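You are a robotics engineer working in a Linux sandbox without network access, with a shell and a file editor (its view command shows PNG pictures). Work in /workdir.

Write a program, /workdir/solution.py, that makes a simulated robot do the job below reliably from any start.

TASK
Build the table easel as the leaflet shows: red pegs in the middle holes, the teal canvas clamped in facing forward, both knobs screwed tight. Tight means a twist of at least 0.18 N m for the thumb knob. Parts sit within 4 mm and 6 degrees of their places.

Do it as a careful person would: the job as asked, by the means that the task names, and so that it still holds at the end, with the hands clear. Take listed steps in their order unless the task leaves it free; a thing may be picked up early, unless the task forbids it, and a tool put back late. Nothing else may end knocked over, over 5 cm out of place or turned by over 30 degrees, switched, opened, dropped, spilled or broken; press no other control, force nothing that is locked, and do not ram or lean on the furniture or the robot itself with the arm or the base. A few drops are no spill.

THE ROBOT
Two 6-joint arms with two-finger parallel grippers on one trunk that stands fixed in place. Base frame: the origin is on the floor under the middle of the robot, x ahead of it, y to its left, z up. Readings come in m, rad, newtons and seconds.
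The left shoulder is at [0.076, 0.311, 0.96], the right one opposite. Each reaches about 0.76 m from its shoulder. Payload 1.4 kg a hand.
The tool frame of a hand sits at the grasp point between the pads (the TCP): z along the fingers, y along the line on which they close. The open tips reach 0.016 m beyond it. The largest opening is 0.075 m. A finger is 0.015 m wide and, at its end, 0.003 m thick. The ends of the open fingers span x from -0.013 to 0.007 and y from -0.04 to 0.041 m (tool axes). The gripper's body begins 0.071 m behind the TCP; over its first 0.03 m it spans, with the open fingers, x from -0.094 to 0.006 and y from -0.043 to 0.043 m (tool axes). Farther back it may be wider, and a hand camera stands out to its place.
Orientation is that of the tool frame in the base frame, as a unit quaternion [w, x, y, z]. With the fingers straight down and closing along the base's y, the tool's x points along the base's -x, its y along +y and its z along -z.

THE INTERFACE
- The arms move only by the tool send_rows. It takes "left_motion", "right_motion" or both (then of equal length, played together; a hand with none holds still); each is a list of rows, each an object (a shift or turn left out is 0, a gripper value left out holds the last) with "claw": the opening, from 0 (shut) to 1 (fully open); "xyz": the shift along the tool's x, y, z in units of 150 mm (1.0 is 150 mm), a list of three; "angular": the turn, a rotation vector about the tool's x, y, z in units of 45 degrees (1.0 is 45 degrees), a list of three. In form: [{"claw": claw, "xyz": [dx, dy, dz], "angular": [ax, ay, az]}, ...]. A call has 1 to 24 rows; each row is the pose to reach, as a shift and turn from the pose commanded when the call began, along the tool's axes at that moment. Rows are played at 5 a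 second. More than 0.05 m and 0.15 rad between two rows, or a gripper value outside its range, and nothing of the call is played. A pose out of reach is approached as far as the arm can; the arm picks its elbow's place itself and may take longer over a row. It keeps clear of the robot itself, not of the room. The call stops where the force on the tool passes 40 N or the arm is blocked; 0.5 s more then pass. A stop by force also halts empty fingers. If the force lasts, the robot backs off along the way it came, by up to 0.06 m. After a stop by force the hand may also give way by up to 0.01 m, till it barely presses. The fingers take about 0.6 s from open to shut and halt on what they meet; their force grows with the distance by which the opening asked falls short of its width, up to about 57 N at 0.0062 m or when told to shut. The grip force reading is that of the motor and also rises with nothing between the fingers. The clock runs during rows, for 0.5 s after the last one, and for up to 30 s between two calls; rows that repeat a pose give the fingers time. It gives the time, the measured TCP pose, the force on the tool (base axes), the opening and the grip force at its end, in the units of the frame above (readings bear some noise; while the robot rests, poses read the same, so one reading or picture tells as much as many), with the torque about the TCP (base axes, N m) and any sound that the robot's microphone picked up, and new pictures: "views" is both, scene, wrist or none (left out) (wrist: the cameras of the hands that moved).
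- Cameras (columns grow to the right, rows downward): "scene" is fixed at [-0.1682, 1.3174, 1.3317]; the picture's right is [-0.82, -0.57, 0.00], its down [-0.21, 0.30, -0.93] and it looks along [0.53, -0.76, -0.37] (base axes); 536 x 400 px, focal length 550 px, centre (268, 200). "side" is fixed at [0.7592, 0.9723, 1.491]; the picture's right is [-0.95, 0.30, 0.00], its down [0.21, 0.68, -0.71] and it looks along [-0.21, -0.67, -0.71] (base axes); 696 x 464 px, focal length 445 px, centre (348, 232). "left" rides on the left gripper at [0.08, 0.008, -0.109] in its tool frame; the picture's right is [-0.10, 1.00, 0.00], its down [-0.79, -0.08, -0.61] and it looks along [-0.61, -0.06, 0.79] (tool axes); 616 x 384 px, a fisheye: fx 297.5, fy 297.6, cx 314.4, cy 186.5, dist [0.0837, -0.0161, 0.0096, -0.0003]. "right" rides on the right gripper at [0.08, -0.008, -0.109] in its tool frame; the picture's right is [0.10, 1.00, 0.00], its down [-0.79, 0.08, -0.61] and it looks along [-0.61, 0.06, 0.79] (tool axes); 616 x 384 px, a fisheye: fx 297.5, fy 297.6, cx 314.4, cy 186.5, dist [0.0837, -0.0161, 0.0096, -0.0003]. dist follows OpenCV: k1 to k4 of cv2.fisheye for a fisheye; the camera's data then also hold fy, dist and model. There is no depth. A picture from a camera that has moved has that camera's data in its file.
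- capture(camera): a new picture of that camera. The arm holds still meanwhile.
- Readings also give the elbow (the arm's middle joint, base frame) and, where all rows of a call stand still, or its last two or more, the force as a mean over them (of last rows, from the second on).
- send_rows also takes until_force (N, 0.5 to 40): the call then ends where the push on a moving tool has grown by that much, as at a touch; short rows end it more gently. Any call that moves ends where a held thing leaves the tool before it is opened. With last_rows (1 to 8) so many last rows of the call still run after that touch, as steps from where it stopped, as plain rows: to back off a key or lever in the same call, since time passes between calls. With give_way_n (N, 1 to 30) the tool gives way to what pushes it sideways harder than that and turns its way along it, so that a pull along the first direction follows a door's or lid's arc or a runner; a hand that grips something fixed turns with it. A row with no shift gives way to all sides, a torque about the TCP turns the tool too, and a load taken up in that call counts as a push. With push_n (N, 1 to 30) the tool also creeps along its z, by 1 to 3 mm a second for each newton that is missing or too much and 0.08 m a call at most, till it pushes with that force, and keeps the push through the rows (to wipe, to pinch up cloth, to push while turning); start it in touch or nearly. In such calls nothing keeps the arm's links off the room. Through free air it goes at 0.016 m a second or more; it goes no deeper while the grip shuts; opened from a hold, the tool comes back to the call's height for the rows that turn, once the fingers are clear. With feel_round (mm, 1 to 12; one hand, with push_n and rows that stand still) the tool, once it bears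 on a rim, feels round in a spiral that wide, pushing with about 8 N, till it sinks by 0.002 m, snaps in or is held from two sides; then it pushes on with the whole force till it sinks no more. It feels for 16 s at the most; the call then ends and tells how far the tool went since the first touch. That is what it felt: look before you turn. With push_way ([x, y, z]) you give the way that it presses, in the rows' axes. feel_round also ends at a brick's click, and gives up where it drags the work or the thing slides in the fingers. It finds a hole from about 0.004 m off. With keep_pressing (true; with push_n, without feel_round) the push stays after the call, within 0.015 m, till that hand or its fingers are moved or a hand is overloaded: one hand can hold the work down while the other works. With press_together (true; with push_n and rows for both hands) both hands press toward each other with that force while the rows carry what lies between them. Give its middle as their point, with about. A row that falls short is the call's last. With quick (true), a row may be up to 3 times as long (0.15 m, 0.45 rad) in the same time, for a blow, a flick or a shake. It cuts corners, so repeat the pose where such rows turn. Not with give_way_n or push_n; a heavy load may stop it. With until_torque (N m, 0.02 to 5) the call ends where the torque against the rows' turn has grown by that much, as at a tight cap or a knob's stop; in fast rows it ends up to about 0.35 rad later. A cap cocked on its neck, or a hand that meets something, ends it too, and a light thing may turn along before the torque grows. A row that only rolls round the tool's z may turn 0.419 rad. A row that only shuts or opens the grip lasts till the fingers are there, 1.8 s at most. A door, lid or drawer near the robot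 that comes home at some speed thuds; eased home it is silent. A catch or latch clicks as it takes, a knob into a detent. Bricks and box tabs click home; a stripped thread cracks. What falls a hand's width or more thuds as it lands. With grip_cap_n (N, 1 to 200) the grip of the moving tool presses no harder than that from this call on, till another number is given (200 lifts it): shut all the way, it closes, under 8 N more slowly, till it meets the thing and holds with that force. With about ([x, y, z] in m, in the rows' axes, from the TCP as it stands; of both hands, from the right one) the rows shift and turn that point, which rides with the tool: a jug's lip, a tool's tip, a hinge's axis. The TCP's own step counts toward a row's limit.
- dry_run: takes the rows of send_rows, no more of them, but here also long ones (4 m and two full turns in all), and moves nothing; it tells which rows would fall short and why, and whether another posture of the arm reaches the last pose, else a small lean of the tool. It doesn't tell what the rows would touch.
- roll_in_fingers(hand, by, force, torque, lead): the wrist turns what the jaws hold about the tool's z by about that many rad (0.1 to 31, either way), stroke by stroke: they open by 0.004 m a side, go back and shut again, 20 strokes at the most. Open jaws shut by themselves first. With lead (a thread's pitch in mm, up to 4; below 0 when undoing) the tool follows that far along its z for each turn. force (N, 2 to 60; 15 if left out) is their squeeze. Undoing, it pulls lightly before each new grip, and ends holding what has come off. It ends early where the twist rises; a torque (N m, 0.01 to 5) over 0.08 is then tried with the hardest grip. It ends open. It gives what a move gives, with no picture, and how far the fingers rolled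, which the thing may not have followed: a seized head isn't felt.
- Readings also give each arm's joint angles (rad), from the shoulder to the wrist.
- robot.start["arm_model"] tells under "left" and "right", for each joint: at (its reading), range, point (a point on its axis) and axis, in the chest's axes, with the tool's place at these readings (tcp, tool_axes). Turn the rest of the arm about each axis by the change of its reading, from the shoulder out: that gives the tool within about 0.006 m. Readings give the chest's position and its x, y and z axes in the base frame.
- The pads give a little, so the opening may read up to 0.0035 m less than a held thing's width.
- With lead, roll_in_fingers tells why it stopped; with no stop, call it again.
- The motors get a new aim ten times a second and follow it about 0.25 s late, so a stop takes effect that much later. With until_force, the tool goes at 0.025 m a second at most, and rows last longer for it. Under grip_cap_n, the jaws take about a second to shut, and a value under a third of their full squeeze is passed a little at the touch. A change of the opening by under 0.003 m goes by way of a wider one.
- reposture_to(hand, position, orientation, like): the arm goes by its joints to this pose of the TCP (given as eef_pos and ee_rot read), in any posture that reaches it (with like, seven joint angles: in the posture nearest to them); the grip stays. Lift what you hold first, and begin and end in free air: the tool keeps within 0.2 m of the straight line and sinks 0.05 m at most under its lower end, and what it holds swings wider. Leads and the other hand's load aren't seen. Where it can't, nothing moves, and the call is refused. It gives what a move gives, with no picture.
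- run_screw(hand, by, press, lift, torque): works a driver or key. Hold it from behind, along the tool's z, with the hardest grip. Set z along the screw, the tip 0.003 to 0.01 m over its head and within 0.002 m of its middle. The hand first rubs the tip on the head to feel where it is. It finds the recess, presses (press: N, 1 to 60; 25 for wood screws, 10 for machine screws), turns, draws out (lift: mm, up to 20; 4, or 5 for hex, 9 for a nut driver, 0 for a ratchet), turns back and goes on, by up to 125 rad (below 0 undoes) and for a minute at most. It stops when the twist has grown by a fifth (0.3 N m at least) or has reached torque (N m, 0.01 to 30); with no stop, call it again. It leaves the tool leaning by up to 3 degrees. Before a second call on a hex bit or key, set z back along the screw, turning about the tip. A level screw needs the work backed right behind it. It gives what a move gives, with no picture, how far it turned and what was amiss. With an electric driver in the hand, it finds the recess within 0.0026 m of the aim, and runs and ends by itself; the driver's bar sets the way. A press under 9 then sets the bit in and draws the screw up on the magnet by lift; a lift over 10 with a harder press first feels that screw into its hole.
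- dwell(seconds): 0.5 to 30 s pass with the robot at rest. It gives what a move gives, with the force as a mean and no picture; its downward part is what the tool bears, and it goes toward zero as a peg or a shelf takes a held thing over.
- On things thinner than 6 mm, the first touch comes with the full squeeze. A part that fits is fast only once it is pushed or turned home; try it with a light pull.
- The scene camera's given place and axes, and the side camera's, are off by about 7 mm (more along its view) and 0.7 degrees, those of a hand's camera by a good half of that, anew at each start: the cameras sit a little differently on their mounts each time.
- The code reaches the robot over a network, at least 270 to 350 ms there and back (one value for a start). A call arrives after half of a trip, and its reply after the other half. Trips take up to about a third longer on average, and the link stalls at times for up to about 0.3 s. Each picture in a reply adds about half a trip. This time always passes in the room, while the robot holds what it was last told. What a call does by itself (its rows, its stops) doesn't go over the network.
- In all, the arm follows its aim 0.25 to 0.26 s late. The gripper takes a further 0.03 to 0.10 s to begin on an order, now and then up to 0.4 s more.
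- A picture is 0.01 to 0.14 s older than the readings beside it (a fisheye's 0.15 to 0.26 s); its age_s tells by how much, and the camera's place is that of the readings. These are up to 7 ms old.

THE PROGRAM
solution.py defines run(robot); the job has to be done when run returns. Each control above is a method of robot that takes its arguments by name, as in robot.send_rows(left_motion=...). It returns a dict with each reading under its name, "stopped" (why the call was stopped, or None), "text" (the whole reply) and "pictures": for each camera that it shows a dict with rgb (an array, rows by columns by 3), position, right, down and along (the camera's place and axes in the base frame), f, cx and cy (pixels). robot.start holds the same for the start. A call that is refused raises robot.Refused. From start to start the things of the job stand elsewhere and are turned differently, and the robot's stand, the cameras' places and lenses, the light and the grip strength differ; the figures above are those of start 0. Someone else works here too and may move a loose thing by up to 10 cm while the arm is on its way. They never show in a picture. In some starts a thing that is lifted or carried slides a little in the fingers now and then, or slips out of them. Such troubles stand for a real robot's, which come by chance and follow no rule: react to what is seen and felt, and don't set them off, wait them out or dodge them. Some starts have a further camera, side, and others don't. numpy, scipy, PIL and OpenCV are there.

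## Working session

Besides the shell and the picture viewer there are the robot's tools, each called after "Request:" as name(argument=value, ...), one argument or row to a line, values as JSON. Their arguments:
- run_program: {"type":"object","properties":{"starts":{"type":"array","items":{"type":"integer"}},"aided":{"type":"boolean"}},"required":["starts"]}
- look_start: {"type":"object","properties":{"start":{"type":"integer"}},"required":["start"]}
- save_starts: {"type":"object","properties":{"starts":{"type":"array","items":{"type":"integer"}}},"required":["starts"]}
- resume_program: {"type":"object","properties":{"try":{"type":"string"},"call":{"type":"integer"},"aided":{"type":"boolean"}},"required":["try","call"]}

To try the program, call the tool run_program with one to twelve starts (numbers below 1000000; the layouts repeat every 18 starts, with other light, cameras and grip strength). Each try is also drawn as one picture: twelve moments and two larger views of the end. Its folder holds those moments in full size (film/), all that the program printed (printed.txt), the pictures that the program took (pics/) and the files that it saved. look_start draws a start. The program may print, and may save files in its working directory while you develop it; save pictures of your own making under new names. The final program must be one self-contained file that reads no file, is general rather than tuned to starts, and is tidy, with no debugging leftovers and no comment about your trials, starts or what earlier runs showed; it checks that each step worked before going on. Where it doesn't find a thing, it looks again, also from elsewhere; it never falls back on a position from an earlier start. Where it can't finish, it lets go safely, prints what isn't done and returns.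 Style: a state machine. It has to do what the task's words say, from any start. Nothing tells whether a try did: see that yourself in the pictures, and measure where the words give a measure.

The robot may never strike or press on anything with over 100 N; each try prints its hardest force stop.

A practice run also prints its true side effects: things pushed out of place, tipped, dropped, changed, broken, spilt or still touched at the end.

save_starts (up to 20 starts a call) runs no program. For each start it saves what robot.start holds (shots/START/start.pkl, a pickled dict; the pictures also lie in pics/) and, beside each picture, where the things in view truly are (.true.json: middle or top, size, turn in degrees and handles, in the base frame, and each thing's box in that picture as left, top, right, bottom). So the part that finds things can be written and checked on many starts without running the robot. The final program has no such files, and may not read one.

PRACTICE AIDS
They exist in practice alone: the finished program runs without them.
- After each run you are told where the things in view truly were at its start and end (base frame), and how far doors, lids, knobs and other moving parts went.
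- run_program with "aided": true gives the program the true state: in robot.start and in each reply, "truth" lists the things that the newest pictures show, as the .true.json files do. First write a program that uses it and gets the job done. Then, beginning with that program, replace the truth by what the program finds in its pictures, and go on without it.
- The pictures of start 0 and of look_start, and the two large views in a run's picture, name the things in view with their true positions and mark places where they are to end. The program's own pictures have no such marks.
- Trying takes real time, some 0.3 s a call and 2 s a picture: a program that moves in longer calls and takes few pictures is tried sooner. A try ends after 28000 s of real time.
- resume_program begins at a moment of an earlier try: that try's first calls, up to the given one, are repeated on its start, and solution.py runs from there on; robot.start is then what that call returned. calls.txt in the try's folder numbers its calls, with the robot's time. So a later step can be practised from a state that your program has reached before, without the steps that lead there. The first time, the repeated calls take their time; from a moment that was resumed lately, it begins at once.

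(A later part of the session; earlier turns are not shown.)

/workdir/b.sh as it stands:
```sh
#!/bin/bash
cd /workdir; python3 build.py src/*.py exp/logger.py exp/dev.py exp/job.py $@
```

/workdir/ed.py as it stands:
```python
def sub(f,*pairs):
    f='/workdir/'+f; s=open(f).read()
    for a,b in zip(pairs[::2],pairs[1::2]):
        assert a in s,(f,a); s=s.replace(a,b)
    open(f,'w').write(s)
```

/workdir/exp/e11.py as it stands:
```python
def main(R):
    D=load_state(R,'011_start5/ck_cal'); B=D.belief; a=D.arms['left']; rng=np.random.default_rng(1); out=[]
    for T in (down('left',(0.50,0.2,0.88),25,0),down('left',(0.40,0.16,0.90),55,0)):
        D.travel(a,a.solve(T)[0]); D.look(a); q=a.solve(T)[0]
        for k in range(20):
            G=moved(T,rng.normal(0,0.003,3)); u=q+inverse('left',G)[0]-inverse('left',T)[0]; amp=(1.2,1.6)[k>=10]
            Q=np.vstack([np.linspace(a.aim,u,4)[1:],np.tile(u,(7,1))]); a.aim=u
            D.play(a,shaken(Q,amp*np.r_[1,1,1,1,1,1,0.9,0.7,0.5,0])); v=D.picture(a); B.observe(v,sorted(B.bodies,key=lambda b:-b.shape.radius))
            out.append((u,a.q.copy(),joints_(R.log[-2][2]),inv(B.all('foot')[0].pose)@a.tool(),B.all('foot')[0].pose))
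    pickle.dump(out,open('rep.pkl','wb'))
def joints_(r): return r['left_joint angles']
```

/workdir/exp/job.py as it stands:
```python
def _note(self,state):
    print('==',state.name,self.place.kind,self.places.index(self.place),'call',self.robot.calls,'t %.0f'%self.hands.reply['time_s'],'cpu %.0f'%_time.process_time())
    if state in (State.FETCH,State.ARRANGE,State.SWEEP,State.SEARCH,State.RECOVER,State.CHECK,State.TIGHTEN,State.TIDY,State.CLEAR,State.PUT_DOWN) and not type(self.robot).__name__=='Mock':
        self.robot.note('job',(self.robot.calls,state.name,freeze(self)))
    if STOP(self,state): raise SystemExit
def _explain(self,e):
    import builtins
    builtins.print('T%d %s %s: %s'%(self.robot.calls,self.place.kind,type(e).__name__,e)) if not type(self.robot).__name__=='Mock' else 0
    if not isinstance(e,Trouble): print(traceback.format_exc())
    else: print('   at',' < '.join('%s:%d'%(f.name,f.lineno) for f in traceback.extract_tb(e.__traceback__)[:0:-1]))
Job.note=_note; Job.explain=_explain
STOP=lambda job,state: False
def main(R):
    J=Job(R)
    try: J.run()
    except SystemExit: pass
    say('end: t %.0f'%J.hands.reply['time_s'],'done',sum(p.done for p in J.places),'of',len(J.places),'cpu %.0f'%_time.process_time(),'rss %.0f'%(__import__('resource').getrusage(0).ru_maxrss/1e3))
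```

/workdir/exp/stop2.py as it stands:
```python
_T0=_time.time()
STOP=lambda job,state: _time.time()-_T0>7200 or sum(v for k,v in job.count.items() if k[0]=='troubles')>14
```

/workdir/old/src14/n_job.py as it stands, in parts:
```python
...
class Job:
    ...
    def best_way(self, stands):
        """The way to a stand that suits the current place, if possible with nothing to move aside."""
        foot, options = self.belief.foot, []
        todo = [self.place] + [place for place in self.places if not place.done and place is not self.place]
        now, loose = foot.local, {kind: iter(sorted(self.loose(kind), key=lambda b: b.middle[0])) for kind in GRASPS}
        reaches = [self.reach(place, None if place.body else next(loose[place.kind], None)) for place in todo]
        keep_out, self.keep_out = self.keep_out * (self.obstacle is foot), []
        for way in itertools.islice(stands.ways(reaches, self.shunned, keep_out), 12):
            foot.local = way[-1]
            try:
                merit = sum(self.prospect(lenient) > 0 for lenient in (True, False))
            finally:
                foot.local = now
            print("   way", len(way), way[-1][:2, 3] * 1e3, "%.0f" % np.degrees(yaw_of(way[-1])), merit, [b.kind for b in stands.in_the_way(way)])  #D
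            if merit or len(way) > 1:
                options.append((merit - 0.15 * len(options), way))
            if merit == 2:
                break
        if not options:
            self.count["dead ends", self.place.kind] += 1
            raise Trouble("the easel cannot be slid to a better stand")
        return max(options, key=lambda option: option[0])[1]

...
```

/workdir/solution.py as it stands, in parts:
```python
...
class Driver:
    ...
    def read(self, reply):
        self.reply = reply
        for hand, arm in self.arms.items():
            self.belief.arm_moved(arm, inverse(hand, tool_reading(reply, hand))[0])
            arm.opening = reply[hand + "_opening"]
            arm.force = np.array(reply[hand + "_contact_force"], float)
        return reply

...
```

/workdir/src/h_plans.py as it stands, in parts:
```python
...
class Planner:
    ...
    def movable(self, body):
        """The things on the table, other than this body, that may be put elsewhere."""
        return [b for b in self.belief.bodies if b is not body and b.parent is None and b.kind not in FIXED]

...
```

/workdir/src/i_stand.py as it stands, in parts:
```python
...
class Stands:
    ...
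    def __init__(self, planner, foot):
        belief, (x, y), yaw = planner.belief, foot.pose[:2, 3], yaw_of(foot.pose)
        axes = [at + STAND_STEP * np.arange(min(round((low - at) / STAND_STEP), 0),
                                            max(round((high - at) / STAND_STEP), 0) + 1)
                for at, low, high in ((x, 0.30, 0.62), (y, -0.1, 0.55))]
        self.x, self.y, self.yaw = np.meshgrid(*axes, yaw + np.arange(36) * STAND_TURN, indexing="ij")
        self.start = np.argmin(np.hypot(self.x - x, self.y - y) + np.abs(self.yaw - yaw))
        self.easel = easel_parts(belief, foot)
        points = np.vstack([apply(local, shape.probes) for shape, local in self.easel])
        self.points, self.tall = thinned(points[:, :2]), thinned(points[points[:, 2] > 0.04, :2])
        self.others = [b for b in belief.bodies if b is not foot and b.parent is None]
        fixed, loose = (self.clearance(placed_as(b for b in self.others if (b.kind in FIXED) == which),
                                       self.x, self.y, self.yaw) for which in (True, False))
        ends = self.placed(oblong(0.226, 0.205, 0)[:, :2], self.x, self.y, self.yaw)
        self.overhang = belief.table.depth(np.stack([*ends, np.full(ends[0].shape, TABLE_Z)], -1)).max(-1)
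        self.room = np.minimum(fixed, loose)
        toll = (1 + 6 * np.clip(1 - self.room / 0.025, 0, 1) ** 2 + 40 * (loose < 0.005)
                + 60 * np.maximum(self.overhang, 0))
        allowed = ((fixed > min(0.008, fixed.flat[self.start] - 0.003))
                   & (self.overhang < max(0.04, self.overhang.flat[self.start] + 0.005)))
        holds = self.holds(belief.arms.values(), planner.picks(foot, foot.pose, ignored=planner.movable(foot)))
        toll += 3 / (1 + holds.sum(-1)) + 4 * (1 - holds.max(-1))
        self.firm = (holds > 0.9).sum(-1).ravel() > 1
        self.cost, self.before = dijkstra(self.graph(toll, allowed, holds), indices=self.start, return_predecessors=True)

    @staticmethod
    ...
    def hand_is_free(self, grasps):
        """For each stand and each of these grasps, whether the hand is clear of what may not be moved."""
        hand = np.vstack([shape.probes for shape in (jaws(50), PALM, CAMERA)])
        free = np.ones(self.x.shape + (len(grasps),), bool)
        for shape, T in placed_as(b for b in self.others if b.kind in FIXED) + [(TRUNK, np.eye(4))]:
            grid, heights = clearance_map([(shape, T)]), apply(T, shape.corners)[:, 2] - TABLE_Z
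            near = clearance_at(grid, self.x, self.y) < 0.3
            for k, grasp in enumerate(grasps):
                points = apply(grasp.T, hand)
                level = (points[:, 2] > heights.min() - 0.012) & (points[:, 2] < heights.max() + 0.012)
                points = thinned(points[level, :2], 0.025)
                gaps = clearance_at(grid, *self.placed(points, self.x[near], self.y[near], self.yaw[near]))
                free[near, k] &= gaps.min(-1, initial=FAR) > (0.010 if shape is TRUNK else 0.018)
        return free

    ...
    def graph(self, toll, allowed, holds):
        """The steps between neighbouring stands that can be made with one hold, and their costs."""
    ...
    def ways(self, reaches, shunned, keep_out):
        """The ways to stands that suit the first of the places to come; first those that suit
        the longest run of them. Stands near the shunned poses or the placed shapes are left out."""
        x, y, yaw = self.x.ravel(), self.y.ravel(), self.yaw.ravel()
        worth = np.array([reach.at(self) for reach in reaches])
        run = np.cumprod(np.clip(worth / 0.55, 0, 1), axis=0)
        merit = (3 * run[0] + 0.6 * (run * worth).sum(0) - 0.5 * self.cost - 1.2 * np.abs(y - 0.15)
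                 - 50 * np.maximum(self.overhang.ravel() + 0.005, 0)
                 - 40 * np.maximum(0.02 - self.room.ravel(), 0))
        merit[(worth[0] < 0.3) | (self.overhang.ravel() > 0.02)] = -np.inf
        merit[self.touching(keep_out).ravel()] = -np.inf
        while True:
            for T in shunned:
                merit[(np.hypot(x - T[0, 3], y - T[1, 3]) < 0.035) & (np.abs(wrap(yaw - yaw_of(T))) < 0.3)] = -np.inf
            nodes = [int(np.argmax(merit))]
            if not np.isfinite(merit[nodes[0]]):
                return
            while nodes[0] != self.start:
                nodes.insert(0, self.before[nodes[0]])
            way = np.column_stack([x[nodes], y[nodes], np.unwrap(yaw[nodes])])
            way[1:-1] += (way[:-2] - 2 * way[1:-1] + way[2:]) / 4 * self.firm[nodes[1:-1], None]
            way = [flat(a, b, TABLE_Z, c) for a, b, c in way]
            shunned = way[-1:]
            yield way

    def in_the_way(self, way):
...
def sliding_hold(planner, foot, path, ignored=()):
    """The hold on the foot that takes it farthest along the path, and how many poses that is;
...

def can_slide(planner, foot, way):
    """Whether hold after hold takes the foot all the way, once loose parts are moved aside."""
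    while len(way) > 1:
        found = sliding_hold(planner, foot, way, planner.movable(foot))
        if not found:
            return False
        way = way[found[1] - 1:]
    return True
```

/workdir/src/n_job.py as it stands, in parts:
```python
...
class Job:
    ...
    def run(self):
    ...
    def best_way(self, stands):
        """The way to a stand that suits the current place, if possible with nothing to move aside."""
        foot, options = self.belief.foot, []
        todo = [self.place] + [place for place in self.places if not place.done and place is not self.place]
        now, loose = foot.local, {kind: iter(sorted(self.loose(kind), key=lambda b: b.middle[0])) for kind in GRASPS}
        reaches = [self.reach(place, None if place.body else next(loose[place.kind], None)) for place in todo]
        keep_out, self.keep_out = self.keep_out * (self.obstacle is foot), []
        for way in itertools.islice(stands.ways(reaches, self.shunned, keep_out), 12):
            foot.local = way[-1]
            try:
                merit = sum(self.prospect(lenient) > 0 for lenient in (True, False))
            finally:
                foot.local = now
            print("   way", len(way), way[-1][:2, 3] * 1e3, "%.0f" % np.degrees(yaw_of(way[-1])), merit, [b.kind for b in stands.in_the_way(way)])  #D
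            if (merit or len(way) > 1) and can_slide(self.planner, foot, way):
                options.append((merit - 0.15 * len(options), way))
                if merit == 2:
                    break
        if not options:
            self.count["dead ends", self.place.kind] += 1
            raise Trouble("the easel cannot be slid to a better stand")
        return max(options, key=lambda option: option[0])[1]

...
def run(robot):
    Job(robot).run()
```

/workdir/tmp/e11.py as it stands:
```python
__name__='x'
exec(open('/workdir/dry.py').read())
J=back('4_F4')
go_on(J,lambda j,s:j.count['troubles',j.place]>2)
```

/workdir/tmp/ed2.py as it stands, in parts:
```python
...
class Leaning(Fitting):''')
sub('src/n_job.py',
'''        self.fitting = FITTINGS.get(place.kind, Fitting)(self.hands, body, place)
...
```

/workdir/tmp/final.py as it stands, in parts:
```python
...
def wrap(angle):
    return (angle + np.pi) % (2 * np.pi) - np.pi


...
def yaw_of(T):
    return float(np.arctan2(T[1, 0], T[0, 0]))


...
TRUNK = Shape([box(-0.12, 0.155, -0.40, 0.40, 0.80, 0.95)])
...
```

```bash
cd /workdir && export OMP_NUM_THREADS=1 OPENBLAS_NUM_THREADS=1 && python3 - <<'EOF'
from ed import sub
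sub('src/i_stand.py',
'''        self.firm = (holds > 0.9).sum(-1).ravel() > 1
        self.cost, self.before = dijkstra(self.graph(toll, allowed, holds), indices=self.start, return_predecessors=True)
''','''        self.planner, self.foot, self.firm = planner, foot, (holds > 0.9).sum(-1).ravel() > 1
        self.steps = self.graph(toll, allowed, holds)
''',
'> (0.010 if shape is TRUNK else 0.018)','> 0.018',
'''        merit = (3 * run[0] + 0.6 * (run * worth).sum(0) - 0.5 * self.cost - 1.2 * np.abs(y - 0.15)
''','''        merit = (3 * run[0] + 0.6 * (run * worth).sum(0) - 1.2 * np.abs(y - 0.15)
''',
'''        while True:
            for T in shunned:
                merit[(np.hypot(x - T[0, 3], y - T[1, 3]) < 0.035) & (np.abs(wrap(yaw - yaw_of(T))) < 0.3)] = -np.inf
            nodes = [int(np.argmax(merit))]
            if not np.isfinite(merit[nodes[0]]):
                return
            while nodes[0] != self.start:
                nodes.insert(0, self.before[nodes[0]])
''','''        for _ in range(30):
            for T in shunned:
                merit[(np.hypot(x - T[0, 3], y - T[1, 3]) < 0.035) & (np.abs(wrap(yaw - yaw_of(T))) < 0.3)] = -np.inf
            cost, before = dijkstra(self.steps, indices=self.start, return_predecessors=True)
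            nodes = [int(np.argmax(merit - 0.5 * cost))]
            if not np.isfinite(merit[nodes[0]] - cost[nodes[0]]):
                return
            while nodes[0] != self.start:
                nodes.insert(0, before[nodes[0]])
''',
'''            shunned = way[-1:]
            yield way
''','''            rest = way_left(self.planner, self.foot, way)
            if rest:
                self.steps.data[self.steps.indices == nodes[-rest]] = np.inf
            else:
                shunned = way[-1:]
                yield way
''',
'''        the longest run of them. Stands near the shunned poses or the placed shapes are left out."""''',
'''        the longest run of them. Stands near the shunned poses or the placed shapes are left out,
        and so are those that on a closer look no hold gets to."""''',
'''def can_slide(planner, foot, way):
    """Whether hold after hold takes the foot all the way, once loose parts are moved aside."""
    while len(way) > 1:
        found = sliding_hold(planner, foot, way, planner.movable(foot))
        if not found:
            return False
        way = way[found[1] - 1:]
    return True
''','''def way_left(planner, foot, way):
    """How many steps remain when hold after hold has taken the foot as far along the way as it
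    can, with the loose parts moved aside."""
    while len(way) > 1 and (found := sliding_hold(planner, foot, way, planner.movable(foot))):
        way = way[found[1] - 1:]
    return len(way) - 1
''')
sub('src/n_job.py',
'''            if (merit or len(way) > 1) and can_slide(self.planner, foot, way):''','''            if merit or len(way) > 1:''')
EOF
grep -n "can_slide\|\.cost\b" src/i_stand.py src/n_job.py src/m_pushing.py | head; time PYTHONPATH=$PYTHONPATH:/workdir python3 tmp/e11.py 2>&1 | grep -E "^  take|^  push|^  slide|^  clear|Trouble|fetch|  way|built|done|Error" | cut -c1-200
```

```text
src/m_pushing.py:105:    tools, costs = map(np.array, zip(*[(tool, grasp.cost) for grasp in GRASPS[kind]
  fetch ledge -1.00 False
   way 10 [ 361.0  309.0] -139 2 []
  slide left 9 5 of 10
  slide left 32 6 of 6
  fetch ledge 0.51 True
Trouble while trying to pick up the next part: no hand can bring the ledge to its place
   at unblock:348 < fetch:327
  fetch ledge 0.51 False
   way 4 [ 346.6  265.8] -159 0 []
   way 2 [ 361.6  310.8] -149 0 []
   way 4 [ 361.6  355.8] -139 0 []
   way 4 [ 391.6  265.8] -169 0 []
   way 4 [ 391.6  310.8] -169 0 []
   way 4 [ 361.6  355.8] -159 0 []
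   way 5 [ 346.6  265.8] -179 0 []
   way 4 [ 346.6  310.8] -169 0 []
   way 4 [ 406.6  310.8] -149 2 []
  slide left 20 4 of 4
  fetch ledge 0.84 True
  take ledge 1.14 left 110 skew 0 
  fetch canvas 0.80 False
  take canvas 1.12 right 14 skew 0 
  fetch clamp 0.92 False
  take clamp 1.03 left 63 skew 0 [ 397.6  587.9  740.0]
  fetch clamp 0.92 False
  take clamp 1.23 left 40 skew 0 
  fetch rail 0.95 False
  take rail 1.34 left 15 skew 0 
  fetch knob 0.98 False
  take knob 1.37 left 9 skew 0 
  fetch knob 0.97 False
  take knob 1.36 left 9 skew 0 
  fetch cup 0.48 False
  take cup 0.76 left 6 skew 0 
  fetch cup 0.93 False
  take cup 1.31 right 9 skew 0 
The easel is built.
real	0m56.192s
user	0m55.028s
sys	0m0.824s
```

```bash
cd /workdir && export OMP_NUM_THREADS=1 OPENBLAS_NUM_THREADS=1 && for r in runs/025_*; do echo $r $(stat -c %y $r/log.txt | cut -c12-19) $(wc -l < $r/calls.txt) $(ls $r/pics | wc -l) $(grep "^==" $r/log.txt | tail -1); done; ls -la --time-style=full-iso runs/025_start142 | cut -c30-; df -h /workdir | tail -1; (PYTHONPATH=$PYTHONPATH:/workdir python3 dry.py 2 7 & PYTHONPATH=$PYTHONPATH:/workdir python3 dry.py 13 14; wait)
```

```text
runs/025_start142 13:56:40 860 494 == LEAVE peg 3 call 858 t 2008 cpu 116
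runs/025_start143 13:58:20 863 442 == LEAVE cup 11 call 859 t 2020 cpu 121
runs/025_start144 14:09:39 1239 588 == LEAVE rail 7 call 1238 t 2701 cpu 132
runs/025_start145 14:05:44 1083 596 == LEAVE canvas 5 call 1081 t 2327 cpu 111
runs/025_start146 14:07:13 1156 646 == LEAVE peg 3 call 1154 t 2596 cpu 128
runs/025_start147 14:05:29 1088 580 == LEAVE canvas 5 call 1086 t 2498 cpu 128
runs/025_start148 13:45:57 332 248 == LEAVE upright 0 call 330 t 1336 cpu 682
runs/025_start151 14:11:39 1223 632 == LEAVE clamp 6 call 1222 t 2803 cpu 134
runs/025_start153 14:04:18 1110 554 == LEAVE peg 3 call 1108 t 2433 cpu 137
runs/025_start155 14:01:13 1015 510 == LEAVE peg 3 call 1013 t 2293 cpu 111
runs/025_start157 14:11:43 1245 664 == LEAVE canvas 5 call 1244 t 2789 cpu 188
runs/025_start158 14:24:20 1508 962 == LEAVE knob 9 call 1507 t 4012 cpu 326

  4096 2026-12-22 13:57:48.829962321 +0000 .
  4096 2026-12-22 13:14:18.109866902 +0000 ..
 18709 1970-01-01 00:00:00.000000000 +0000 calls.txt
  4096 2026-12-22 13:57:48.745962318 +0000 film
216356 1970-01-01 00:00:00.000000000 +0000 film.png
043520 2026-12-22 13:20:40.721880886 +0000 log.pkl
 53296 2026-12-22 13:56:40.993959842 +0000 log.txt
305536 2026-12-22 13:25:04.857890540 +0000 log_0133.pkl
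139476 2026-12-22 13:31:26.333904483 +0000 log_0244.pkl
364782 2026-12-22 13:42:17.333928276 +0000 log_0369.pkl
155816 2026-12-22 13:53:18.529952442 +0000 log_0557.pkl
495276 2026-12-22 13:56:40.991718324 +0000 log_0792.pkl
 20480 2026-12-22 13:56:37.458763375 +0000 pics
   110 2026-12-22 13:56:40.993959842 +0000 printed.txt
191053 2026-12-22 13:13:43.578030600 +0000 solution.py
/dev/vda        252G  6.3G   75G   8% /
2 cpu 68 robot 1195 push 1 slide 2 clear 1 take 18 troubles 0 The easel is built.
13 cpu 88 robot 1203 push 3 slide 2 clear 0 take 18 troubles 1 The easel is built.
7 cpu 59 robot 1222 push 3 slide 3 clear 0 take 18 troubles 0 The easel is built.
14 cpu 60 robot 1099 push 2 slide 2 clear 1 take 15 troubles 0 The easel is built.
```

```bash
cd /workdir && export OMP_NUM_THREADS=1 OPENBLAS_NUM_THREADS=1 && sed -i 's/>7200/>4200/' exp/stop2.py && ./b.sh exp/stop2.py && python3 -c "import ast;ast.parse(open('solution.py').read())" && cp -r src old/src17 && rm -f runs/024_*/*.pkl; (PYTHONPATH=$PYTHONPATH:/workdir setsid nohup nice python3 dry.py 0 1 3 4 5 6 8 9 10 11 12 15 16 17 > tmp/dryall.txt 2>&1 &)
```

```text
built 3966 lines
```

Request:
run_program(
  starts=[148,158,159,160,161,162,165,167,168,170,172,174],
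  aided=true,
)

```text
start 148: the program ran to its end; ended at 2320 s after 992 calls; force stops 0; side effects: none; picture: runs/026_start148/film.png
truly, at the start (base frame, m): easel foot middle [0.361, 0.294, 0.769], turned -89.0 degrees; easel upright middle [0.358, 0.444, 0.747], turned -92.0 degrees; stop peg middle [0.441, -0.023, 0.747], turned -157.0 degrees; palette cup middle [0.665, 0.0, 0.754], turned 77.0 degrees; easel upright middle [0.382, 0.509, 0.747], turned -95.0 degrees; stop peg middle [0.647, -0.088, 0.747], turned 105.0 degrees; palette cup middle [0.37, 0.019, 0.754], turned -110.0 degrees; easel ledge middle [0.416, 0.681, 0.75], turned -115.0 degrees; teal canvas middle [0.637, 0.159, 0.797], turned -91.0 degrees; canvas clamp middle [0.434, 0.114, 0.749], turned -9.0 degrees; head rail middle [0.266, -0.023, 0.746], turned 84.0 degrees; thumb knob middle [0.516, 0.029, 0.75], turned -47.0 degrees; thumb knob middle [0.366, -0.092, 0.75], turned -59.0 degrees; canvas block middle [0.637, 0.159, 0.753], turned -91.0 degrees; peg block middle [0.462, -0.125, 0.753], turned -90.0 degrees; easel leaflet middle [0.643, 0.53, 0.873], turned -91.0 degrees
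truly, at the end (base frame, m): easel foot middle [0.392, 0.265, 0.769], turned -149.0 degrees; easel upright middle [0.353, 0.233, 0.888], turned -149.0 degrees; palette cup middle [0.292, 0.225, 0.85], turned 106.0 degrees; easel upright middle [0.438, 0.285, 0.888], turned -149.0 degrees; stop peg middle [0.342, 0.25, 0.827], turned -173.0 degrees; palette cup middle [0.472, 0.335, 0.85], turned 131.0 degrees; easel ledge middle [0.383, 0.279, 0.845], turned -149.0 degrees; teal canvas middle [0.388, 0.271, 0.899], turned -149.0 degrees; canvas clamp middle [0.399, 0.255, 0.951], turned -149.0 degrees; head rail middle [0.41, 0.237, 1.003], turned -149.0 degrees; thumb knob middle [0.368, 0.209, 1.019], turned -4.0 degrees; thumb knob middle [0.453, 0.26, 1.019], turned 12.0 degrees
T135 upright Trouble: the upright stays 20 mm beside its way in
T294 ledge Trouble: no hand can bring the ledge to its place
end: t 2320 done 12 of 12 cpu 162 rss 320

start 158: the program ran to its end; ended at 3148 s after 1315 calls; force stops 1, the hardest at 40 N; side effects: none; picture: runs/026_start158/film.png
truly, at the start (base frame, m): easel foot middle [0.538, 0.236, 0.769], turned -178.0 degrees; easel upright middle [0.531, 0.405, 0.747], turned -84.0 degrees; stop peg middle [0.474, -0.128, 0.764], turned -94.0 degrees; palette cup middle [0.396, -0.179, 0.754], turned 16.0 degrees; easel upright middle [0.544, 0.456, 0.747], turned -90.0 degrees; stop peg middle [0.641, -0.199, 0.747], turned 112.0 degrees; palette cup middle [0.615, -0.077, 0.754], turned -168.0 degrees; easel ledge middle [0.538, 0.558, 0.75], turned 165.0 degrees; teal canvas middle [0.756, 0.113, 0.797], turned -103.0 degrees; canvas clamp middle [0.45, 0.059, 0.749], turned 29.0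 degrees; head rail middle [0.492, -0.043, 0.746], turned 0.0 degrees; thumb knob middle [0.416, -0.12, 0.75], turned -162.0 degrees; thumb knob middle [0.602, -0.011, 0.75], turned -7.0 degrees; peg block middle [0.472, -0.152, 0.753], turned -94.0 degrees
truly, at the end (base frame, m): easel foot middle [0.516, 0.191, 0.769], turned 138.0 degrees; easel upright middle [0.474, 0.219, 0.888], turned 138.0 degrees; palette cup middle [0.448, 0.274, 0.85], turned 3.0 degrees; easel upright middle [0.548, 0.153, 0.888], turned 138.0 degrees; stop peg middle [0.486, 0.233, 0.827], turned 131.0 degrees; palette cup middle [0.615, -0.077, 0.754], turned -168.0 degrees; easel ledge middle [0.527, 0.204, 0.845], turned 138.0 degrees; teal canvas middle [0.522, 0.194, 0.899], turned 138.0 degrees; canvas clamp middle [0.508, 0.182, 0.951], turned 138.0 degrees; head rail middle [0.494, 0.167, 1.003], turned -42.0 degrees; thumb knob middle [0.529, 0.131, 1.019], turned -169.0 degrees; thumb knob middle [0.455, 0.197, 1.018], turned -11.0 degrees
T198 upright Trouble: the upright has been moved
T378 ledge Trouble: the ledge stays 8 mm beside its way in
T462 ledge Trouble: the ledge does not go into its place
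T594 clamp Stopped: stopped in row 13 (left hand): the force on the tool passed its limit at 40 N (the readings are from after the stop)
T1184 cup Trouble: the jaws are empty: the foot has slipped out
T1240 cup Trouble: the jaws are empty: the foot has slipped out
T1275 cup Trouble: the jaws are empty: the foot has slipped out
T1298 cup Trouble: the jaws are empty: the foot has slipped out
end: t 3148 done 11 of 12 cpu 212 rss 338

start 159: the program ran to its end; ended at 3226 s after 1409 calls; force stops 0; side effects: none; picture: runs/026_start159/film.png
truly, at the start (base frame, m): easel foot middle [0.511, 0.217, 0.769], turned -5.0 degrees; easel upright middle [0.522, 0.377, 0.747], turned -86.0 degrees; stop peg middle [0.595, -0.18, 0.764], turned -157.0 degrees; palette cup middle [0.434, -0.211, 0.754], turned 21.0 degrees; easel upright middle [0.554, 0.456, 0.747], turned -93.0 degrees; stop peg middle [0.633, -0.081, 0.747], turned 174.0 degrees; palette cup middle [0.477, -0.13, 0.754], turned 64.0 degrees; easel ledge middle [0.571, 0.562, 0.75], turned 17.0 degrees; teal canvas middle [0.712, 0.084, 0.797], turned -113.0 degrees; canvas clamp middle [0.541, 0.022, 0.748], turned 20.0 degrees; head rail middle [0.508, -0.062, 0.746], turned 3.0 degrees; thumb knob middle [0.403, -0.05, 0.75], turned -176.0 degrees; thumb knob middle [0.676, -0.061, 0.75], turned 25.0 degrees; peg block middle [0.608, -0.216, 0.753], turned -103.0 degrees
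truly, at the end (base frame, m): easel foot middle [0.511, 0.123, 0.769], turned -154.0 degrees; easel upright middle [0.559, 0.138, 0.888], turned -154.0 degrees; stop peg middle [0.461, 0.111, 0.827], turned -145.0 degrees; palette cup middle [0.598, 0.184, 0.85], turned -179.0 degrees; easel upright middle [0.47, 0.094, 0.888], turned -154.0 degrees; stop peg middle [0.55, 0.156, 0.827], turned -156.0 degrees; palette cup middle [0.408, 0.09, 0.85], turned 118.0 degrees; easel ledge middle [0.503, 0.138, 0.845], turned -154.0 degrees; teal canvas middle [0.509, 0.129, 0.899], turned -154.0 degrees; canvas clamp middle [0.517, 0.112, 0.951], turned -154.0 degrees; head rail middle [0.525, 0.093, 1.003], turned 26.0 degrees; thumb knob middle [0.571, 0.112, 1.018], turned -110.0 degrees; thumb knob middle [0.483, 0.068, 1.018], turned 63.0 degrees
T26 upright Trouble: no hand can bring the upright to its place
T159 upright Trouble: the upright does not go into its place
T248 upright Trouble: the upright does not go into its place
T666 clamp Trouble: the clamp is not where it was
T1248 cup Trouble: no hand can bring the cup to its place
end: t 3226 done 12 of 12 cpu 171 rss 355

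start 160: the program ran to its end; ended at 1557 s after 682 calls; force stops 0; side effects: none; picture: runs/026_start160/film.png
truly, at the start (base frame, m): easel foot middle [0.499, 0.296, 0.769], turned 94.0 degrees; easel upright middle [0.448, 0.467, 0.747], turned -90.0 degrees; stop peg middle [0.465, -0.037, 0.747], turned -71.0 degrees; palette cup middle [0.385, -0.15, 0.754], turned -1.0 degrees; easel upright middle [0.444, 0.506, 0.747], turned -90.0 degrees; palette cup middle [0.62, -0.207, 0.754], turned -109.0 degrees; easel ledge middle [0.41, 0.567, 0.75], turned -2.0 degrees; teal canvas middle [0.571, 0.044, 0.797], turned -89.0 degrees; canvas clamp middle [0.36, 0.089, 0.748], turned -40.0 degrees; head rail middle [0.355, -0.02, 0.746], turned 0.0 degrees; thumb knob middle [0.739, 0.071, 0.75], turned 157.0 degrees; thumb knob middle [0.498, 0.02, 0.75], turned 160.0 degrees; canvas block middle [0.571, 0.044, 0.753], turned -89.0 degrees; peg block middle [0.512, -0.125, 0.753], turned -90.0 degrees
truly, at the end (base frame, m): easel foot middle [0.403, 0.384, 0.769], turned 76.0 degrees; easel upright middle [0.384, 0.336, 0.888], turned -105.0 degrees; stop peg middle [0.404, 0.331, 0.827], turned 67.0 degrees; palette cup middle [0.385, -0.15, 0.754], turned -1.0 degrees; easel upright middle [0.408, 0.434, 0.888], turned -104.0 degrees; palette cup middle [0.62, -0.207, 0.754], turned -109.0 degrees; easel ledge middle [0.419, 0.379, 0.845], turned 76.0 degrees; teal canvas middle [0.41, 0.381, 0.899], turned 76.0 degrees; canvas clamp middle [0.391, 0.386, 0.951], turned 77.0 degrees; head rail middle [0.371, 0.392, 1.003], turned 77.0 degrees; thumb knob middle [0.357, 0.343, 1.019], turned -131.0 degrees; thumb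 knob middle [0.496, 0.02, 0.75], turned 162.0 degrees
T320 ledge Stopped: the arm fell short of its way
T359 canvas Trouble: the canvas does not sit in the fingers as it did
T363 canvas Trouble: the canvas does not sit in the fingers as it did
T367 canvas Trouble: the canvas does not sit in the fingers as it did
T371 canvas Trouble: the canvas does not sit in the fingers as it did
T437 canvas Trouble: the canvas stays 9 mm beside its way in
T681 knob Trouble: no hand reaches the knob
T681 knob Trouble: no hand reaches the knob
T681 knob Trouble: no hand reaches the knob
T681 knob Trouble: no hand reaches the knob
T681 knob Trouble: no hand reaches the knob
T681 knob Trouble: no hand reaches the knob
T681 knob Trouble: no hand reaches the knob
T681 knob Trouble: no hand reaches the knob
end: t 1557 done 9 of 12 cpu 117 rss 332

start 161: the program ran to its end; ended at 1968 s after 854 calls; force stops 0; side effects: none; picture: runs/026_start161/film.png
truly, at the start (base frame, m): easel foot middle [0.502, 0.199, 0.769], turned -86.0 degrees; easel upright middle [0.44, 0.357, 0.747], turned -94.0 degrees; stop peg middle [0.404, -0.183, 0.747], turned -130.0 degrees; palette cup middle [0.412, -0.255, 0.754], turned -6.0 degrees; easel upright middle [0.446, 0.407, 0.747], turned -91.0 degrees; stop peg middle [0.544, -0.309, 0.747], turned 95.0 degrees; palette cup middle [0.686, 0.005, 0.754], turned 58.0 degrees; easel ledge middle [0.458, 0.483, 0.75], turned -8.0 degrees; teal canvas middle [0.567, -0.032, 0.797], turned -92.0 degrees; canvas clamp middle [0.343, -0.01, 0.748], turned -72.0 degrees; head rail middle [0.429, -0.125, 0.746], turned -171.0 degrees; thumb knob middle [0.322, -0.165, 0.75], turned 15.0 degrees; thumb knob middle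 [0.667, -0.203, 0.75], turned -163.0 degrees; canvas block middle [0.567, -0.032, 0.753], turned -92.0 degrees; peg block middle [0.512, -0.225, 0.753], turned -90.0 degrees
truly, at the end (base frame, m): easel foot middle [0.406, 0.329, 0.769], turned -54.0 degrees; easel upright middle [0.383, 0.374, 0.888], turned -54.0 degrees; stop peg middle [0.366, 0.362, 0.827], turned -52.0 degrees; palette cup middle [0.33, 0.405, 0.85], turned 6.0 degrees; easel upright middle [0.441, 0.293, 0.888], turned -54.0 degrees; stop peg middle [0.424, 0.281, 0.827], turned -61.0 degrees; palette cup middle [0.455, 0.234, 0.85], turned 160.0 degrees; easel ledge middle [0.392, 0.32, 0.845], turned -54.0 degrees; teal canvas middle [0.401, 0.324, 0.899], turned -54.0 degrees; canvas clamp middle [0.416, 0.336, 0.951], turned -54.0 degrees; head rail middle [0.433, 0.35, 1.003], turned 126.0 degrees; thumb knob middle [0.406, 0.39, 1.019], turned 85.0 degrees; thumb knob middle [0.464, 0.31, 1.019], turned -104.0 degrees
T751 cup Trouble: the fingers stop 8 mm from their place on the cup
end: t 1968 done 12 of 12 cpu 109 rss 320

start 162: the program ran to its end; ended at 2686 s after 1167 calls; force stops 0; side effects: none; picture: runs/026_start162/film.png
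truly, at the start (base frame, m): easel foot middle [0.528, 0.221, 0.769], turned -94.0 degrees; easel upright middle [0.54, 0.376, 0.747], turned -94.0 degrees; stop peg middle [0.74, 0.046, 0.747], turned 112.0 degrees; palette cup middle [0.427, -0.079, 0.754], turned -113.0 degrees; easel upright middle [0.528, 0.442, 0.747], turned -86.0 degrees; stop peg middle [0.578, -0.293, 0.747], turned -1.0 degrees; palette cup middle [0.568, 0.0, 0.754], turned 176.0 degrees; easel ledge middle [0.55, 0.585, 0.75], turned 143.0 degrees; teal canvas middle [0.665, -0.018, 0.797], turned -90.0 degrees; canvas clamp middle [0.452, 0.021, 0.748], turned 167.0 degrees; head rail middle [0.47, -0.166, 0.746], turned 153.0 degrees; thumb knob middle [0.742, -0.078, 0.75], turned 180.0 degrees; thumb knob middle [0.509, -0.267, 0.75], turned -110.0 degrees; peg block middle [0.612, -0.175, 0.753], turned -90.0 degrees; canvas block middle [0.665, -0.018, 0.753], turned -90.0 degrees
truly, at the end (base frame, m): easel foot middle [0.493, 0.205, 0.769], turned 131.0 degrees; easel upright middle [0.52, 0.162, 0.888], turned 131.0 degrees; stop peg middle [0.47, 0.25, 0.827], turned 154.0 degrees; palette cup middle [0.437, 0.296, 0.85], turned -141.0 degrees; easel upright middle [0.455, 0.238, 0.888], turned 131.0 degrees; palette cup middle [0.575, 0.135, 0.85], turned -108.0 degrees; easel ledge middle [0.506, 0.216, 0.845], turned 131.0 degrees; teal canvas middle [0.5, 0.206, 0.899], turned 131.0 degrees; canvas clamp middle [0.484, 0.197, 0.951], turned 131.0 degrees; head rail middle [0.468, 0.183, 1.003], turned 130.0 degrees; thumb knob middle [0.499, 0.143, 1.019], turned 160.0 degrees; thumb knob middle [0.433, 0.219, 1.019], turned -127.0 degrees
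T1029 cup Trouble: no hand can bring the cup to its place
end: t 2686 done 12 of 12 cpu 179 rss 332

start 165: the program ran to its end; ended at 2196 s after 972 calls; force stops 0; side effects: none; picture: runs/026_start165/film.png
truly, at the start (base frame, m): easel foot middle [0.511, 0.277, 0.769], turned -89.0 degrees; easel upright middle [0.469, 0.432, 0.747], turned -96.0 degrees; stop peg middle [0.427, -0.061, 0.747], turned -73.0 degrees; palette cup middle [0.688, -0.125, 0.754], turned 80.0 degrees; easel upright middle [0.47, 0.549, 0.747], turned -89.0 degrees; stop peg middle [0.351, -0.124, 0.747], turned -177.0 degrees; palette cup middle [0.524, -0.011, 0.754], turned -16.0 degrees; easel ledge middle [0.488, 0.667, 0.75], turned 20.0 degrees; teal canvas middle [0.674, 0.067, 0.797], turned -99.0 degrees; canvas clamp middle [0.454, 0.078, 0.749], turned -7.0 degrees; head rail middle [0.332, 0.072, 0.746], turned -84.0 degrees; thumb knob middle [0.45, 0.004, 0.75], turned 108.0 degrees; thumb knob middle [0.365, -0.071, 0.75], turned -139.0 degrees; canvas block middle [0.674, 0.067, 0.753], turned -99.0 degrees
truly, at the end (base frame, m): easel foot middle [0.462, 0.14, 0.769], turned -144.0 degrees; easel upright middle [0.506, 0.163, 0.888], turned -144.0 degrees; stop peg middle [0.413, 0.122, 0.827], turned -147.0 degrees; palette cup middle [0.537, 0.217, 0.85], turned 18.0 degrees; easel upright middle [0.426, 0.105, 0.888], turned -144.0 degrees; stop peg middle [0.494, 0.18, 0.827], turned -116.0 degrees; palette cup middle [0.366, 0.09, 0.849], turned 22.0 degrees; easel ledge middle [0.452, 0.154, 0.845], turned -144.0 degrees; teal canvas middle [0.457, 0.145, 0.899], turned -144.0 degrees; canvas clamp middle [0.469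, 0.13, 0.951], turned -144.0 degrees; head rail middle [0.482, 0.113, 1.003], turned 36.0 degrees; thumb knob middle [0.443, 0.081, 1.018], turned -167.0 degrees; thumb knob middle [0.523, 0.14, 1.018], turned -61.0 degrees
T159 peg Trouble: the peg stays 9 mm beside its way in
T160 peg Trouble: the peg cannot go into its place as it is held
T898 cup Trouble: no clear way for the left arm
end: t 2196 done 12 of 12 cpu 137 rss 349

start 167: the program ran to its end; ended at 855 s after 306 calls; force stops 0; side effects: easel peg0 on the floor; picture: runs/026_start167/film.png
truly, at the start (base frame, m): easel foot middle [0.511, 0.158, 0.769], turned -88.0 degrees; easel upright middle [0.474, 0.339, 0.747], turned -97.0 degrees; stop peg middle [0.534, -0.037, 0.747], turned 66.0 degrees; palette cup middle [0.429, -0.203, 0.754], turned 31.0 degrees; easel upright middle [0.47, 0.418, 0.747], turned -96.0 degrees; stop peg middle [0.62, -0.239, 0.747], turned 166.0 degrees; palette cup middle [0.614, -0.312, 0.754], turned -18.0 degrees; easel ledge middle [0.47, 0.512, 0.75], turned -7.0 degrees; teal canvas middle [0.664, -0.067, 0.797], turned -112.0 degrees; canvas clamp middle [0.416, -0.015, 0.749], turned -11.0 degrees; head rail middle [0.514, -0.116, 0.746], turned 175.0 degrees; thumb knob middle [0.391, -0.113, 0.75], turned -3.0 degrees; thumb knob middle [0.351, -0.165, 0.75], turned -51.0 degrees; peg block middle [0.562, -0.225, 0.753], turned -90.0 degrees
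truly, at the end (base frame, m): easel foot middle [0.506, 0.159, 0.769], turned -89.0 degrees; easel upright middle [0.512, 0.209, 0.888], turned -89.0 degrees; stop peg middle [0.323, -0.098, 0.007], turned -171.0 degrees; palette cup middle [0.429, -0.203, 0.754], turned 31.0 degrees; easel upright middle [0.515, 0.109, 0.888], turned -89.0 degrees; stop peg middle [0.62, -0.239, 0.747], turned 166.0 degrees; palette cup middle [0.614, -0.312, 0.754], turned -18.0 degrees; easel ledge middle [0.47, 0.512, 0.75], turned -7.0 degrees; teal canvas middle [0.664, -0.067, 0.797], turned -112.0 degrees; canvas clamp middle [0.416, -0.015, 0.749], turned -11.0 degrees; head rail middle [0.514, -0.116, 0.746], turned 175.0 degrees; thumb knob middle [0.391, -0.113, 0.75], turned -3.0 degrees; thumb knob middle [0.351, -0.165, 0.75], turned -51.0 degrees
T114 peg Trouble: the peg is not where it was
T151 peg Trouble: the peg is nowhere to be seen
T153 peg Trouble: the peg is not where it was
T189 peg Trouble: the peg is nowhere to be seen
T191 peg Trouble: the peg is not where it was
T225 peg Trouble: the peg is nowhere to be seen
T228 peg Trouble: the peg is not where it was
T265 peg Trouble: the peg is nowhere to be seen
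T268 peg Trouble: the peg is not where it was
T305 peg Trouble: the peg is nowhere to be seen
end: t 855 done 2 of 12 cpu 110 rss 339

start 168: the program ran to its end; ended at 1932 s after 836 calls; force stops 0; side effects: none; picture: runs/026_start168/film.png
truly, at the start (base frame, m): easel foot middle [0.475, 0.273, 0.769], turned -80.0 degrees; easel upright middle [0.434, 0.465, 0.747], turned -90.0 degrees; stop peg middle [0.449, -0.073, 0.747], turned 104.0 degrees; palette cup middle [0.324, 0.083, 0.754], turned 100.0 degrees; easel upright middle [0.423, 0.523, 0.747], turned -88.0 degrees; stop peg middle [0.533, -0.186, 0.764], turned -121.0 degrees; palette cup middle [0.322, -0.014, 0.754], turned 160.0 degrees; easel ledge middle [0.447, 0.616, 0.75], turned -15.0 degrees; teal canvas middle [0.565, 0.032, 0.797], turned -90.0 degrees; canvas clamp middle [0.463, 0.028, 0.748], turned 82.0 degrees; head rail middle [0.307, 0.268, 0.746], turned -99.0 degrees; thumb knob middle [0.39, 0.023, 0.75], turned -82.0 degrees; thumb knob middle [0.696, 0.12, 0.75], turned -61.0 degrees; peg block middle [0.545, -0.166, 0.753], turned -121.0 degrees; canvas block middle [0.565, 0.032, 0.753], turned -90.0 degrees
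truly, at the end (base frame, m): easel foot middle [0.454, 0.406, 0.769], turned 62.0 degrees; easel upright middle [0.424, 0.366, 0.888], turned 62.0 degrees; stop peg middle [0.49, 0.443, 0.827], turned 36.0 degrees; palette cup middle [0.519, 0.491, 0.85], turned -155.0 degrees; easel upright middle [0.471, 0.453, 0.888], turned 62.0 degrees; stop peg middle [0.441, 0.356, 0.827], turned 69.0 degrees; palette cup middle [0.419, 0.304, 0.85], turned -124.0 degrees; easel ledge middle [0.469, 0.398, 0.845], turned 62.0 degrees; teal canvas middle [0.46, 0.401, 0.899], turned 61.0 degrees; canvas clamp middle [0.443, 0.412, 0.951], turned 62.0 degrees; head rail middle [0.425, 0.422, 1.003], turned -119.0 degrees; thumb knob middle [0.399, 0.38, 1.018], turned 0.0 degrees; thumb knob middle [0.446, 0.467, 1.019], turned -4.0 degrees
T77 upright Trouble: the jaws are empty: the upright has slipped out
T139 peg Trouble: the peg stays 9 mm beside its way in
T350 clamp Trouble: the clamp has been moved
T744 peg Trouble: the jaws are empty: the foot has slipped out
end: t 1932 done 12 of 12 cpu 132 rss 352

start 170: the program ran to its end; ended at 563 s after 224 calls; force stops 0; side effects: none; picture: runs/026_start170/film.png
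truly, at the start (base frame, m): easel foot middle [0.422, 0.328, 0.769], turned -110.0 degrees; easel upright middle [0.415, 0.509, 0.747], turned -88.0 degrees; stop peg middle [0.659, 0.172, 0.747], turned -33.0 degrees; palette cup middle [0.694, -0.017, 0.754], turned -8.0 degrees; easel upright middle [0.444, 0.556, 0.747], turned -90.0 degrees; stop peg middle [0.581, -0.083, 0.747], turned -116.0 degrees; palette cup middle [0.38, -0.064, 0.754], turned 149.0 degrees; easel ledge middle [0.414, 0.677, 0.75], turned -151.0 degrees; teal canvas middle [0.565, 0.082, 0.797], turned -90.0 degrees; canvas clamp middle [0.401, 0.103, 0.748], turned -173.0 degrees; head rail middle [0.436, 0.022, 0.746], turned 18.0 degrees; thumb knob middle [0.294, 0.124, 0.75], turned 40.0 degrees; thumb knob middle [0.317, -0.033, 0.75], turned -81.0 degrees; canvas block middle [0.565, 0.082, 0.753], turned -90.0 degrees; peg block middle [0.512, -0.075, 0.753], turned -90.0 degrees
truly, at the end (base frame, m): easel foot middle [0.427, 0.313, 0.769], turned -104.0 degrees; easel upright middle [0.446, 0.36, 0.888], turned -104.0 degrees; stop peg middle [0.445, 0.339, 0.747], turned -175.0 degrees; palette cup middle [0.694, -0.017, 0.754], turned -8.0 degrees; easel upright middle [0.422, 0.262, 0.888], turned -104.0 degrees; stop peg middle [0.427, 0.365, 0.827], turned -99.0 degrees; palette cup middle [0.38, -0.064, 0.754], turned 149.0 degrees; easel ledge middle [0.414, 0.677, 0.75], turned -151.0 degrees; teal canvas middle [0.565, 0.082, 0.797], turned -90.0 degrees; canvas clamp middle [0.401, 0.103, 0.748], turned -173.0 degrees; head rail middle [0.436, 0.022, 0.746], turned 18.0 degrees; thumb knob middle [0.294, 0.124, 0.75], turned 40.0 degrees; thumb knob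 middle [0.317, -0.033, 0.75], turned -81.0 degrees
T223 peg Trouble: the peg is in the way and cannot be moved
T223 peg Trouble: the peg is in the way and cannot be moved
T223 peg Trouble: the peg is in the way and cannot be moved
T223 peg Trouble: the peg is in the way and cannot be moved
T223 peg Trouble: the peg is in the way and cannot be moved
T223 peg Trouble: the peg is in the way and cannot be moved
end: t 562 done 3 of 12 cpu 164 rss 353

start 172: the program ran to its end; ended at 2310 s after 971 calls; force stops 0; side effects: none; picture: runs/026_start172/film.png
truly, at the start (base frame, m): easel foot middle [0.529, 0.32, 0.769], turned -100.0 degrees; easel upright middle [0.477, 0.499, 0.747], turned -87.0 degrees; stop peg middle [0.491, -0.034, 0.747], turned -61.0 degrees; palette cup middle [0.685, 0.135, 0.754], turned 105.0 degrees; easel upright middle [0.468, 0.579, 0.747], turned -86.0 degrees; stop peg middle [0.369, -0.067, 0.747], turned -52.0 degrees; palette cup middle [0.529, 0.096, 0.754], turned -116.0 degrees; easel ledge middle [0.457, 0.699, 0.75], turned -158.0 degrees; teal canvas middle [0.615, 0.082, 0.797], turned -90.0 degrees; canvas clamp middle [0.387, 0.09, 0.748], turned -179.0 degrees; head rail middle [0.759, -0.102, 0.746], turned -154.0 degrees; thumb knob middle [0.694, 0.031, 0.75], turned -59.0 degrees; thumb knob middle [0.438, -0.044, 0.75], turned -27.0 degrees; canvas block middle [0.615, 0.082, 0.753], turned -90.0 degrees
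truly, at the end (base frame, m): easel foot middle [0.461, 0.341, 0.769], turned 120.0 degrees; easel upright middle [0.479, 0.294, 0.888], turned 120.0 degrees; stop peg middle [0.446, 0.391, 0.827], turned 110.0 degrees; palette cup middle [0.685, 0.135, 0.754], turned 105.0 degrees; easel upright middle [0.43, 0.381, 0.888], turned 120.0 degrees; stop peg middle [0.496, 0.305, 0.827], turned 144.0 degrees; palette cup middle [0.452, 0.102, 0.754], turned -115.0 degrees; easel ledge middle [0.475, 0.35, 0.845], turned 120.0 degrees; teal canvas middle [0.467, 0.344, 0.899], turned 119.0 degrees; canvas clamp middle [0.45, 0.335, 0.951], turned 120.0 degrees; head rail middle [0.432, 0.324, 1.003], turned 119.0 degrees; thumb knob middle [0.04, 0.171, 0.056], turned 90.0 degrees; thumb knob middle [0.454, 0.28, 1.018], turned -67.0 degrees
T243 peg Stopped: the arm fell short of its way
T469 knob Trouble: the knob has been moved
T471 knob Trouble: the knob has been moved
T810 knob Trouble: the knob is nowhere to be seen
T814 knob Trouble: the knob is not on its stud
T848 knob Trouble: the knob is nowhere to be seen
T850 knob Trouble: the knob is not on its stud
T887 knob Trouble: the knob is nowhere to be seen
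T889 knob Trouble: the knob is not on its stud
T926 knob Trouble: the knob is nowhere to be seen
T928 knob Trouble: the knob is not on its stud
T967 knob Trouble: the knob is nowhere to be seen
T970 knob Trouble: the knob is not on its stud
end: t 2310 done 9 of 12 cpu 195 rss 336

start 174: the program ran to its end; ended at 2574 s after 1128 calls; force stops 0; side effects: none; picture: runs/026_start174/film.png
truly, at the start (base frame, m): easel foot middle [0.534, 0.143, 0.769], turned -98.0 degrees; easel upright middle [0.494, 0.308, 0.747], turned -88.0 degrees; stop peg middle [0.563, -0.04, 0.747], turned 54.0 degrees; palette cup middle [0.458, -0.353, 0.754], turned -38.0 degrees; easel upright middle [0.486, 0.378, 0.747], turned -92.0 degrees; stop peg middle [0.643, -0.294, 0.747], turned -109.0 degrees; palette cup middle [0.517, -0.157, 0.754], turned 43.0 degrees; easel ledge middle [0.502, 0.472, 0.75], turned -16.0 degrees; teal canvas middle [0.737, -0.062, 0.797], turned -102.0 degrees; canvas clamp middle [0.358, 0.094, 0.748], turned -101.0 degrees; head rail middle [0.403, -0.085, 0.746], turned -26.0 degrees; thumb knob middle [0.511, -0.016, 0.75], turned -10.0 degrees; thumb knob middle [0.674, -0.195, 0.75], turned 108.0 degrees; peg block middle [0.562, -0.275, 0.753], turned -90.0 degrees
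truly, at the end (base frame, m): easel foot middle [0.442, 0.4, 0.769], turned -118.0 degrees; easel upright middle [0.471, 0.441, 0.888], turned -118.0 degrees; stop peg middle [0.407, 0.362, 0.827], turned -125.0 degrees; palette cup middle [0.476, 0.501, 0.85], turned -85.0 degrees; easel upright middle [0.425, 0.353, 0.888], turned -118.0 degrees; stop peg middle [0.454, 0.45, 0.827], turned -114.0 degrees; palette cup middle [0.377, 0.314, 0.85], turned 96.0 degrees; easel ledge middle [0.427, 0.408, 0.845], turned -118.0 degrees; teal canvas middle [0.435, 0.403, 0.899], turned -117.0 degrees; canvas clamp middle [0.453, 0.395, 0.951], turned -118.0 degrees; head rail middle [0.472, 0.385, 1.003], turned 62.0 degrees; thumb knob middle [0.497, 0.428, 1.019], turned 51.0 degrees; thumb knob middle [0.451, 0.34, 1.019], turned -171.0 degrees
T36 upright Trouble: the jaws are empty: the upright has slipped out
T140 peg Trouble: the peg is not where it was
T379 canvas Trouble: the fingers stop 7 mm from their place on the canvas
T388 canvas Trouble: the fingers stop 7 mm from their place on the canvas
T419 canvas Trouble: the fingers stop 6 mm from their place on the canvas
T988 cup Trouble: the jaws are empty: the cup has slipped out
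T1004 cup Trouble: the fingers stop 7 mm from their place on the cup
end: t 2574 done 12 of 12 cpu 177 rss 341
```

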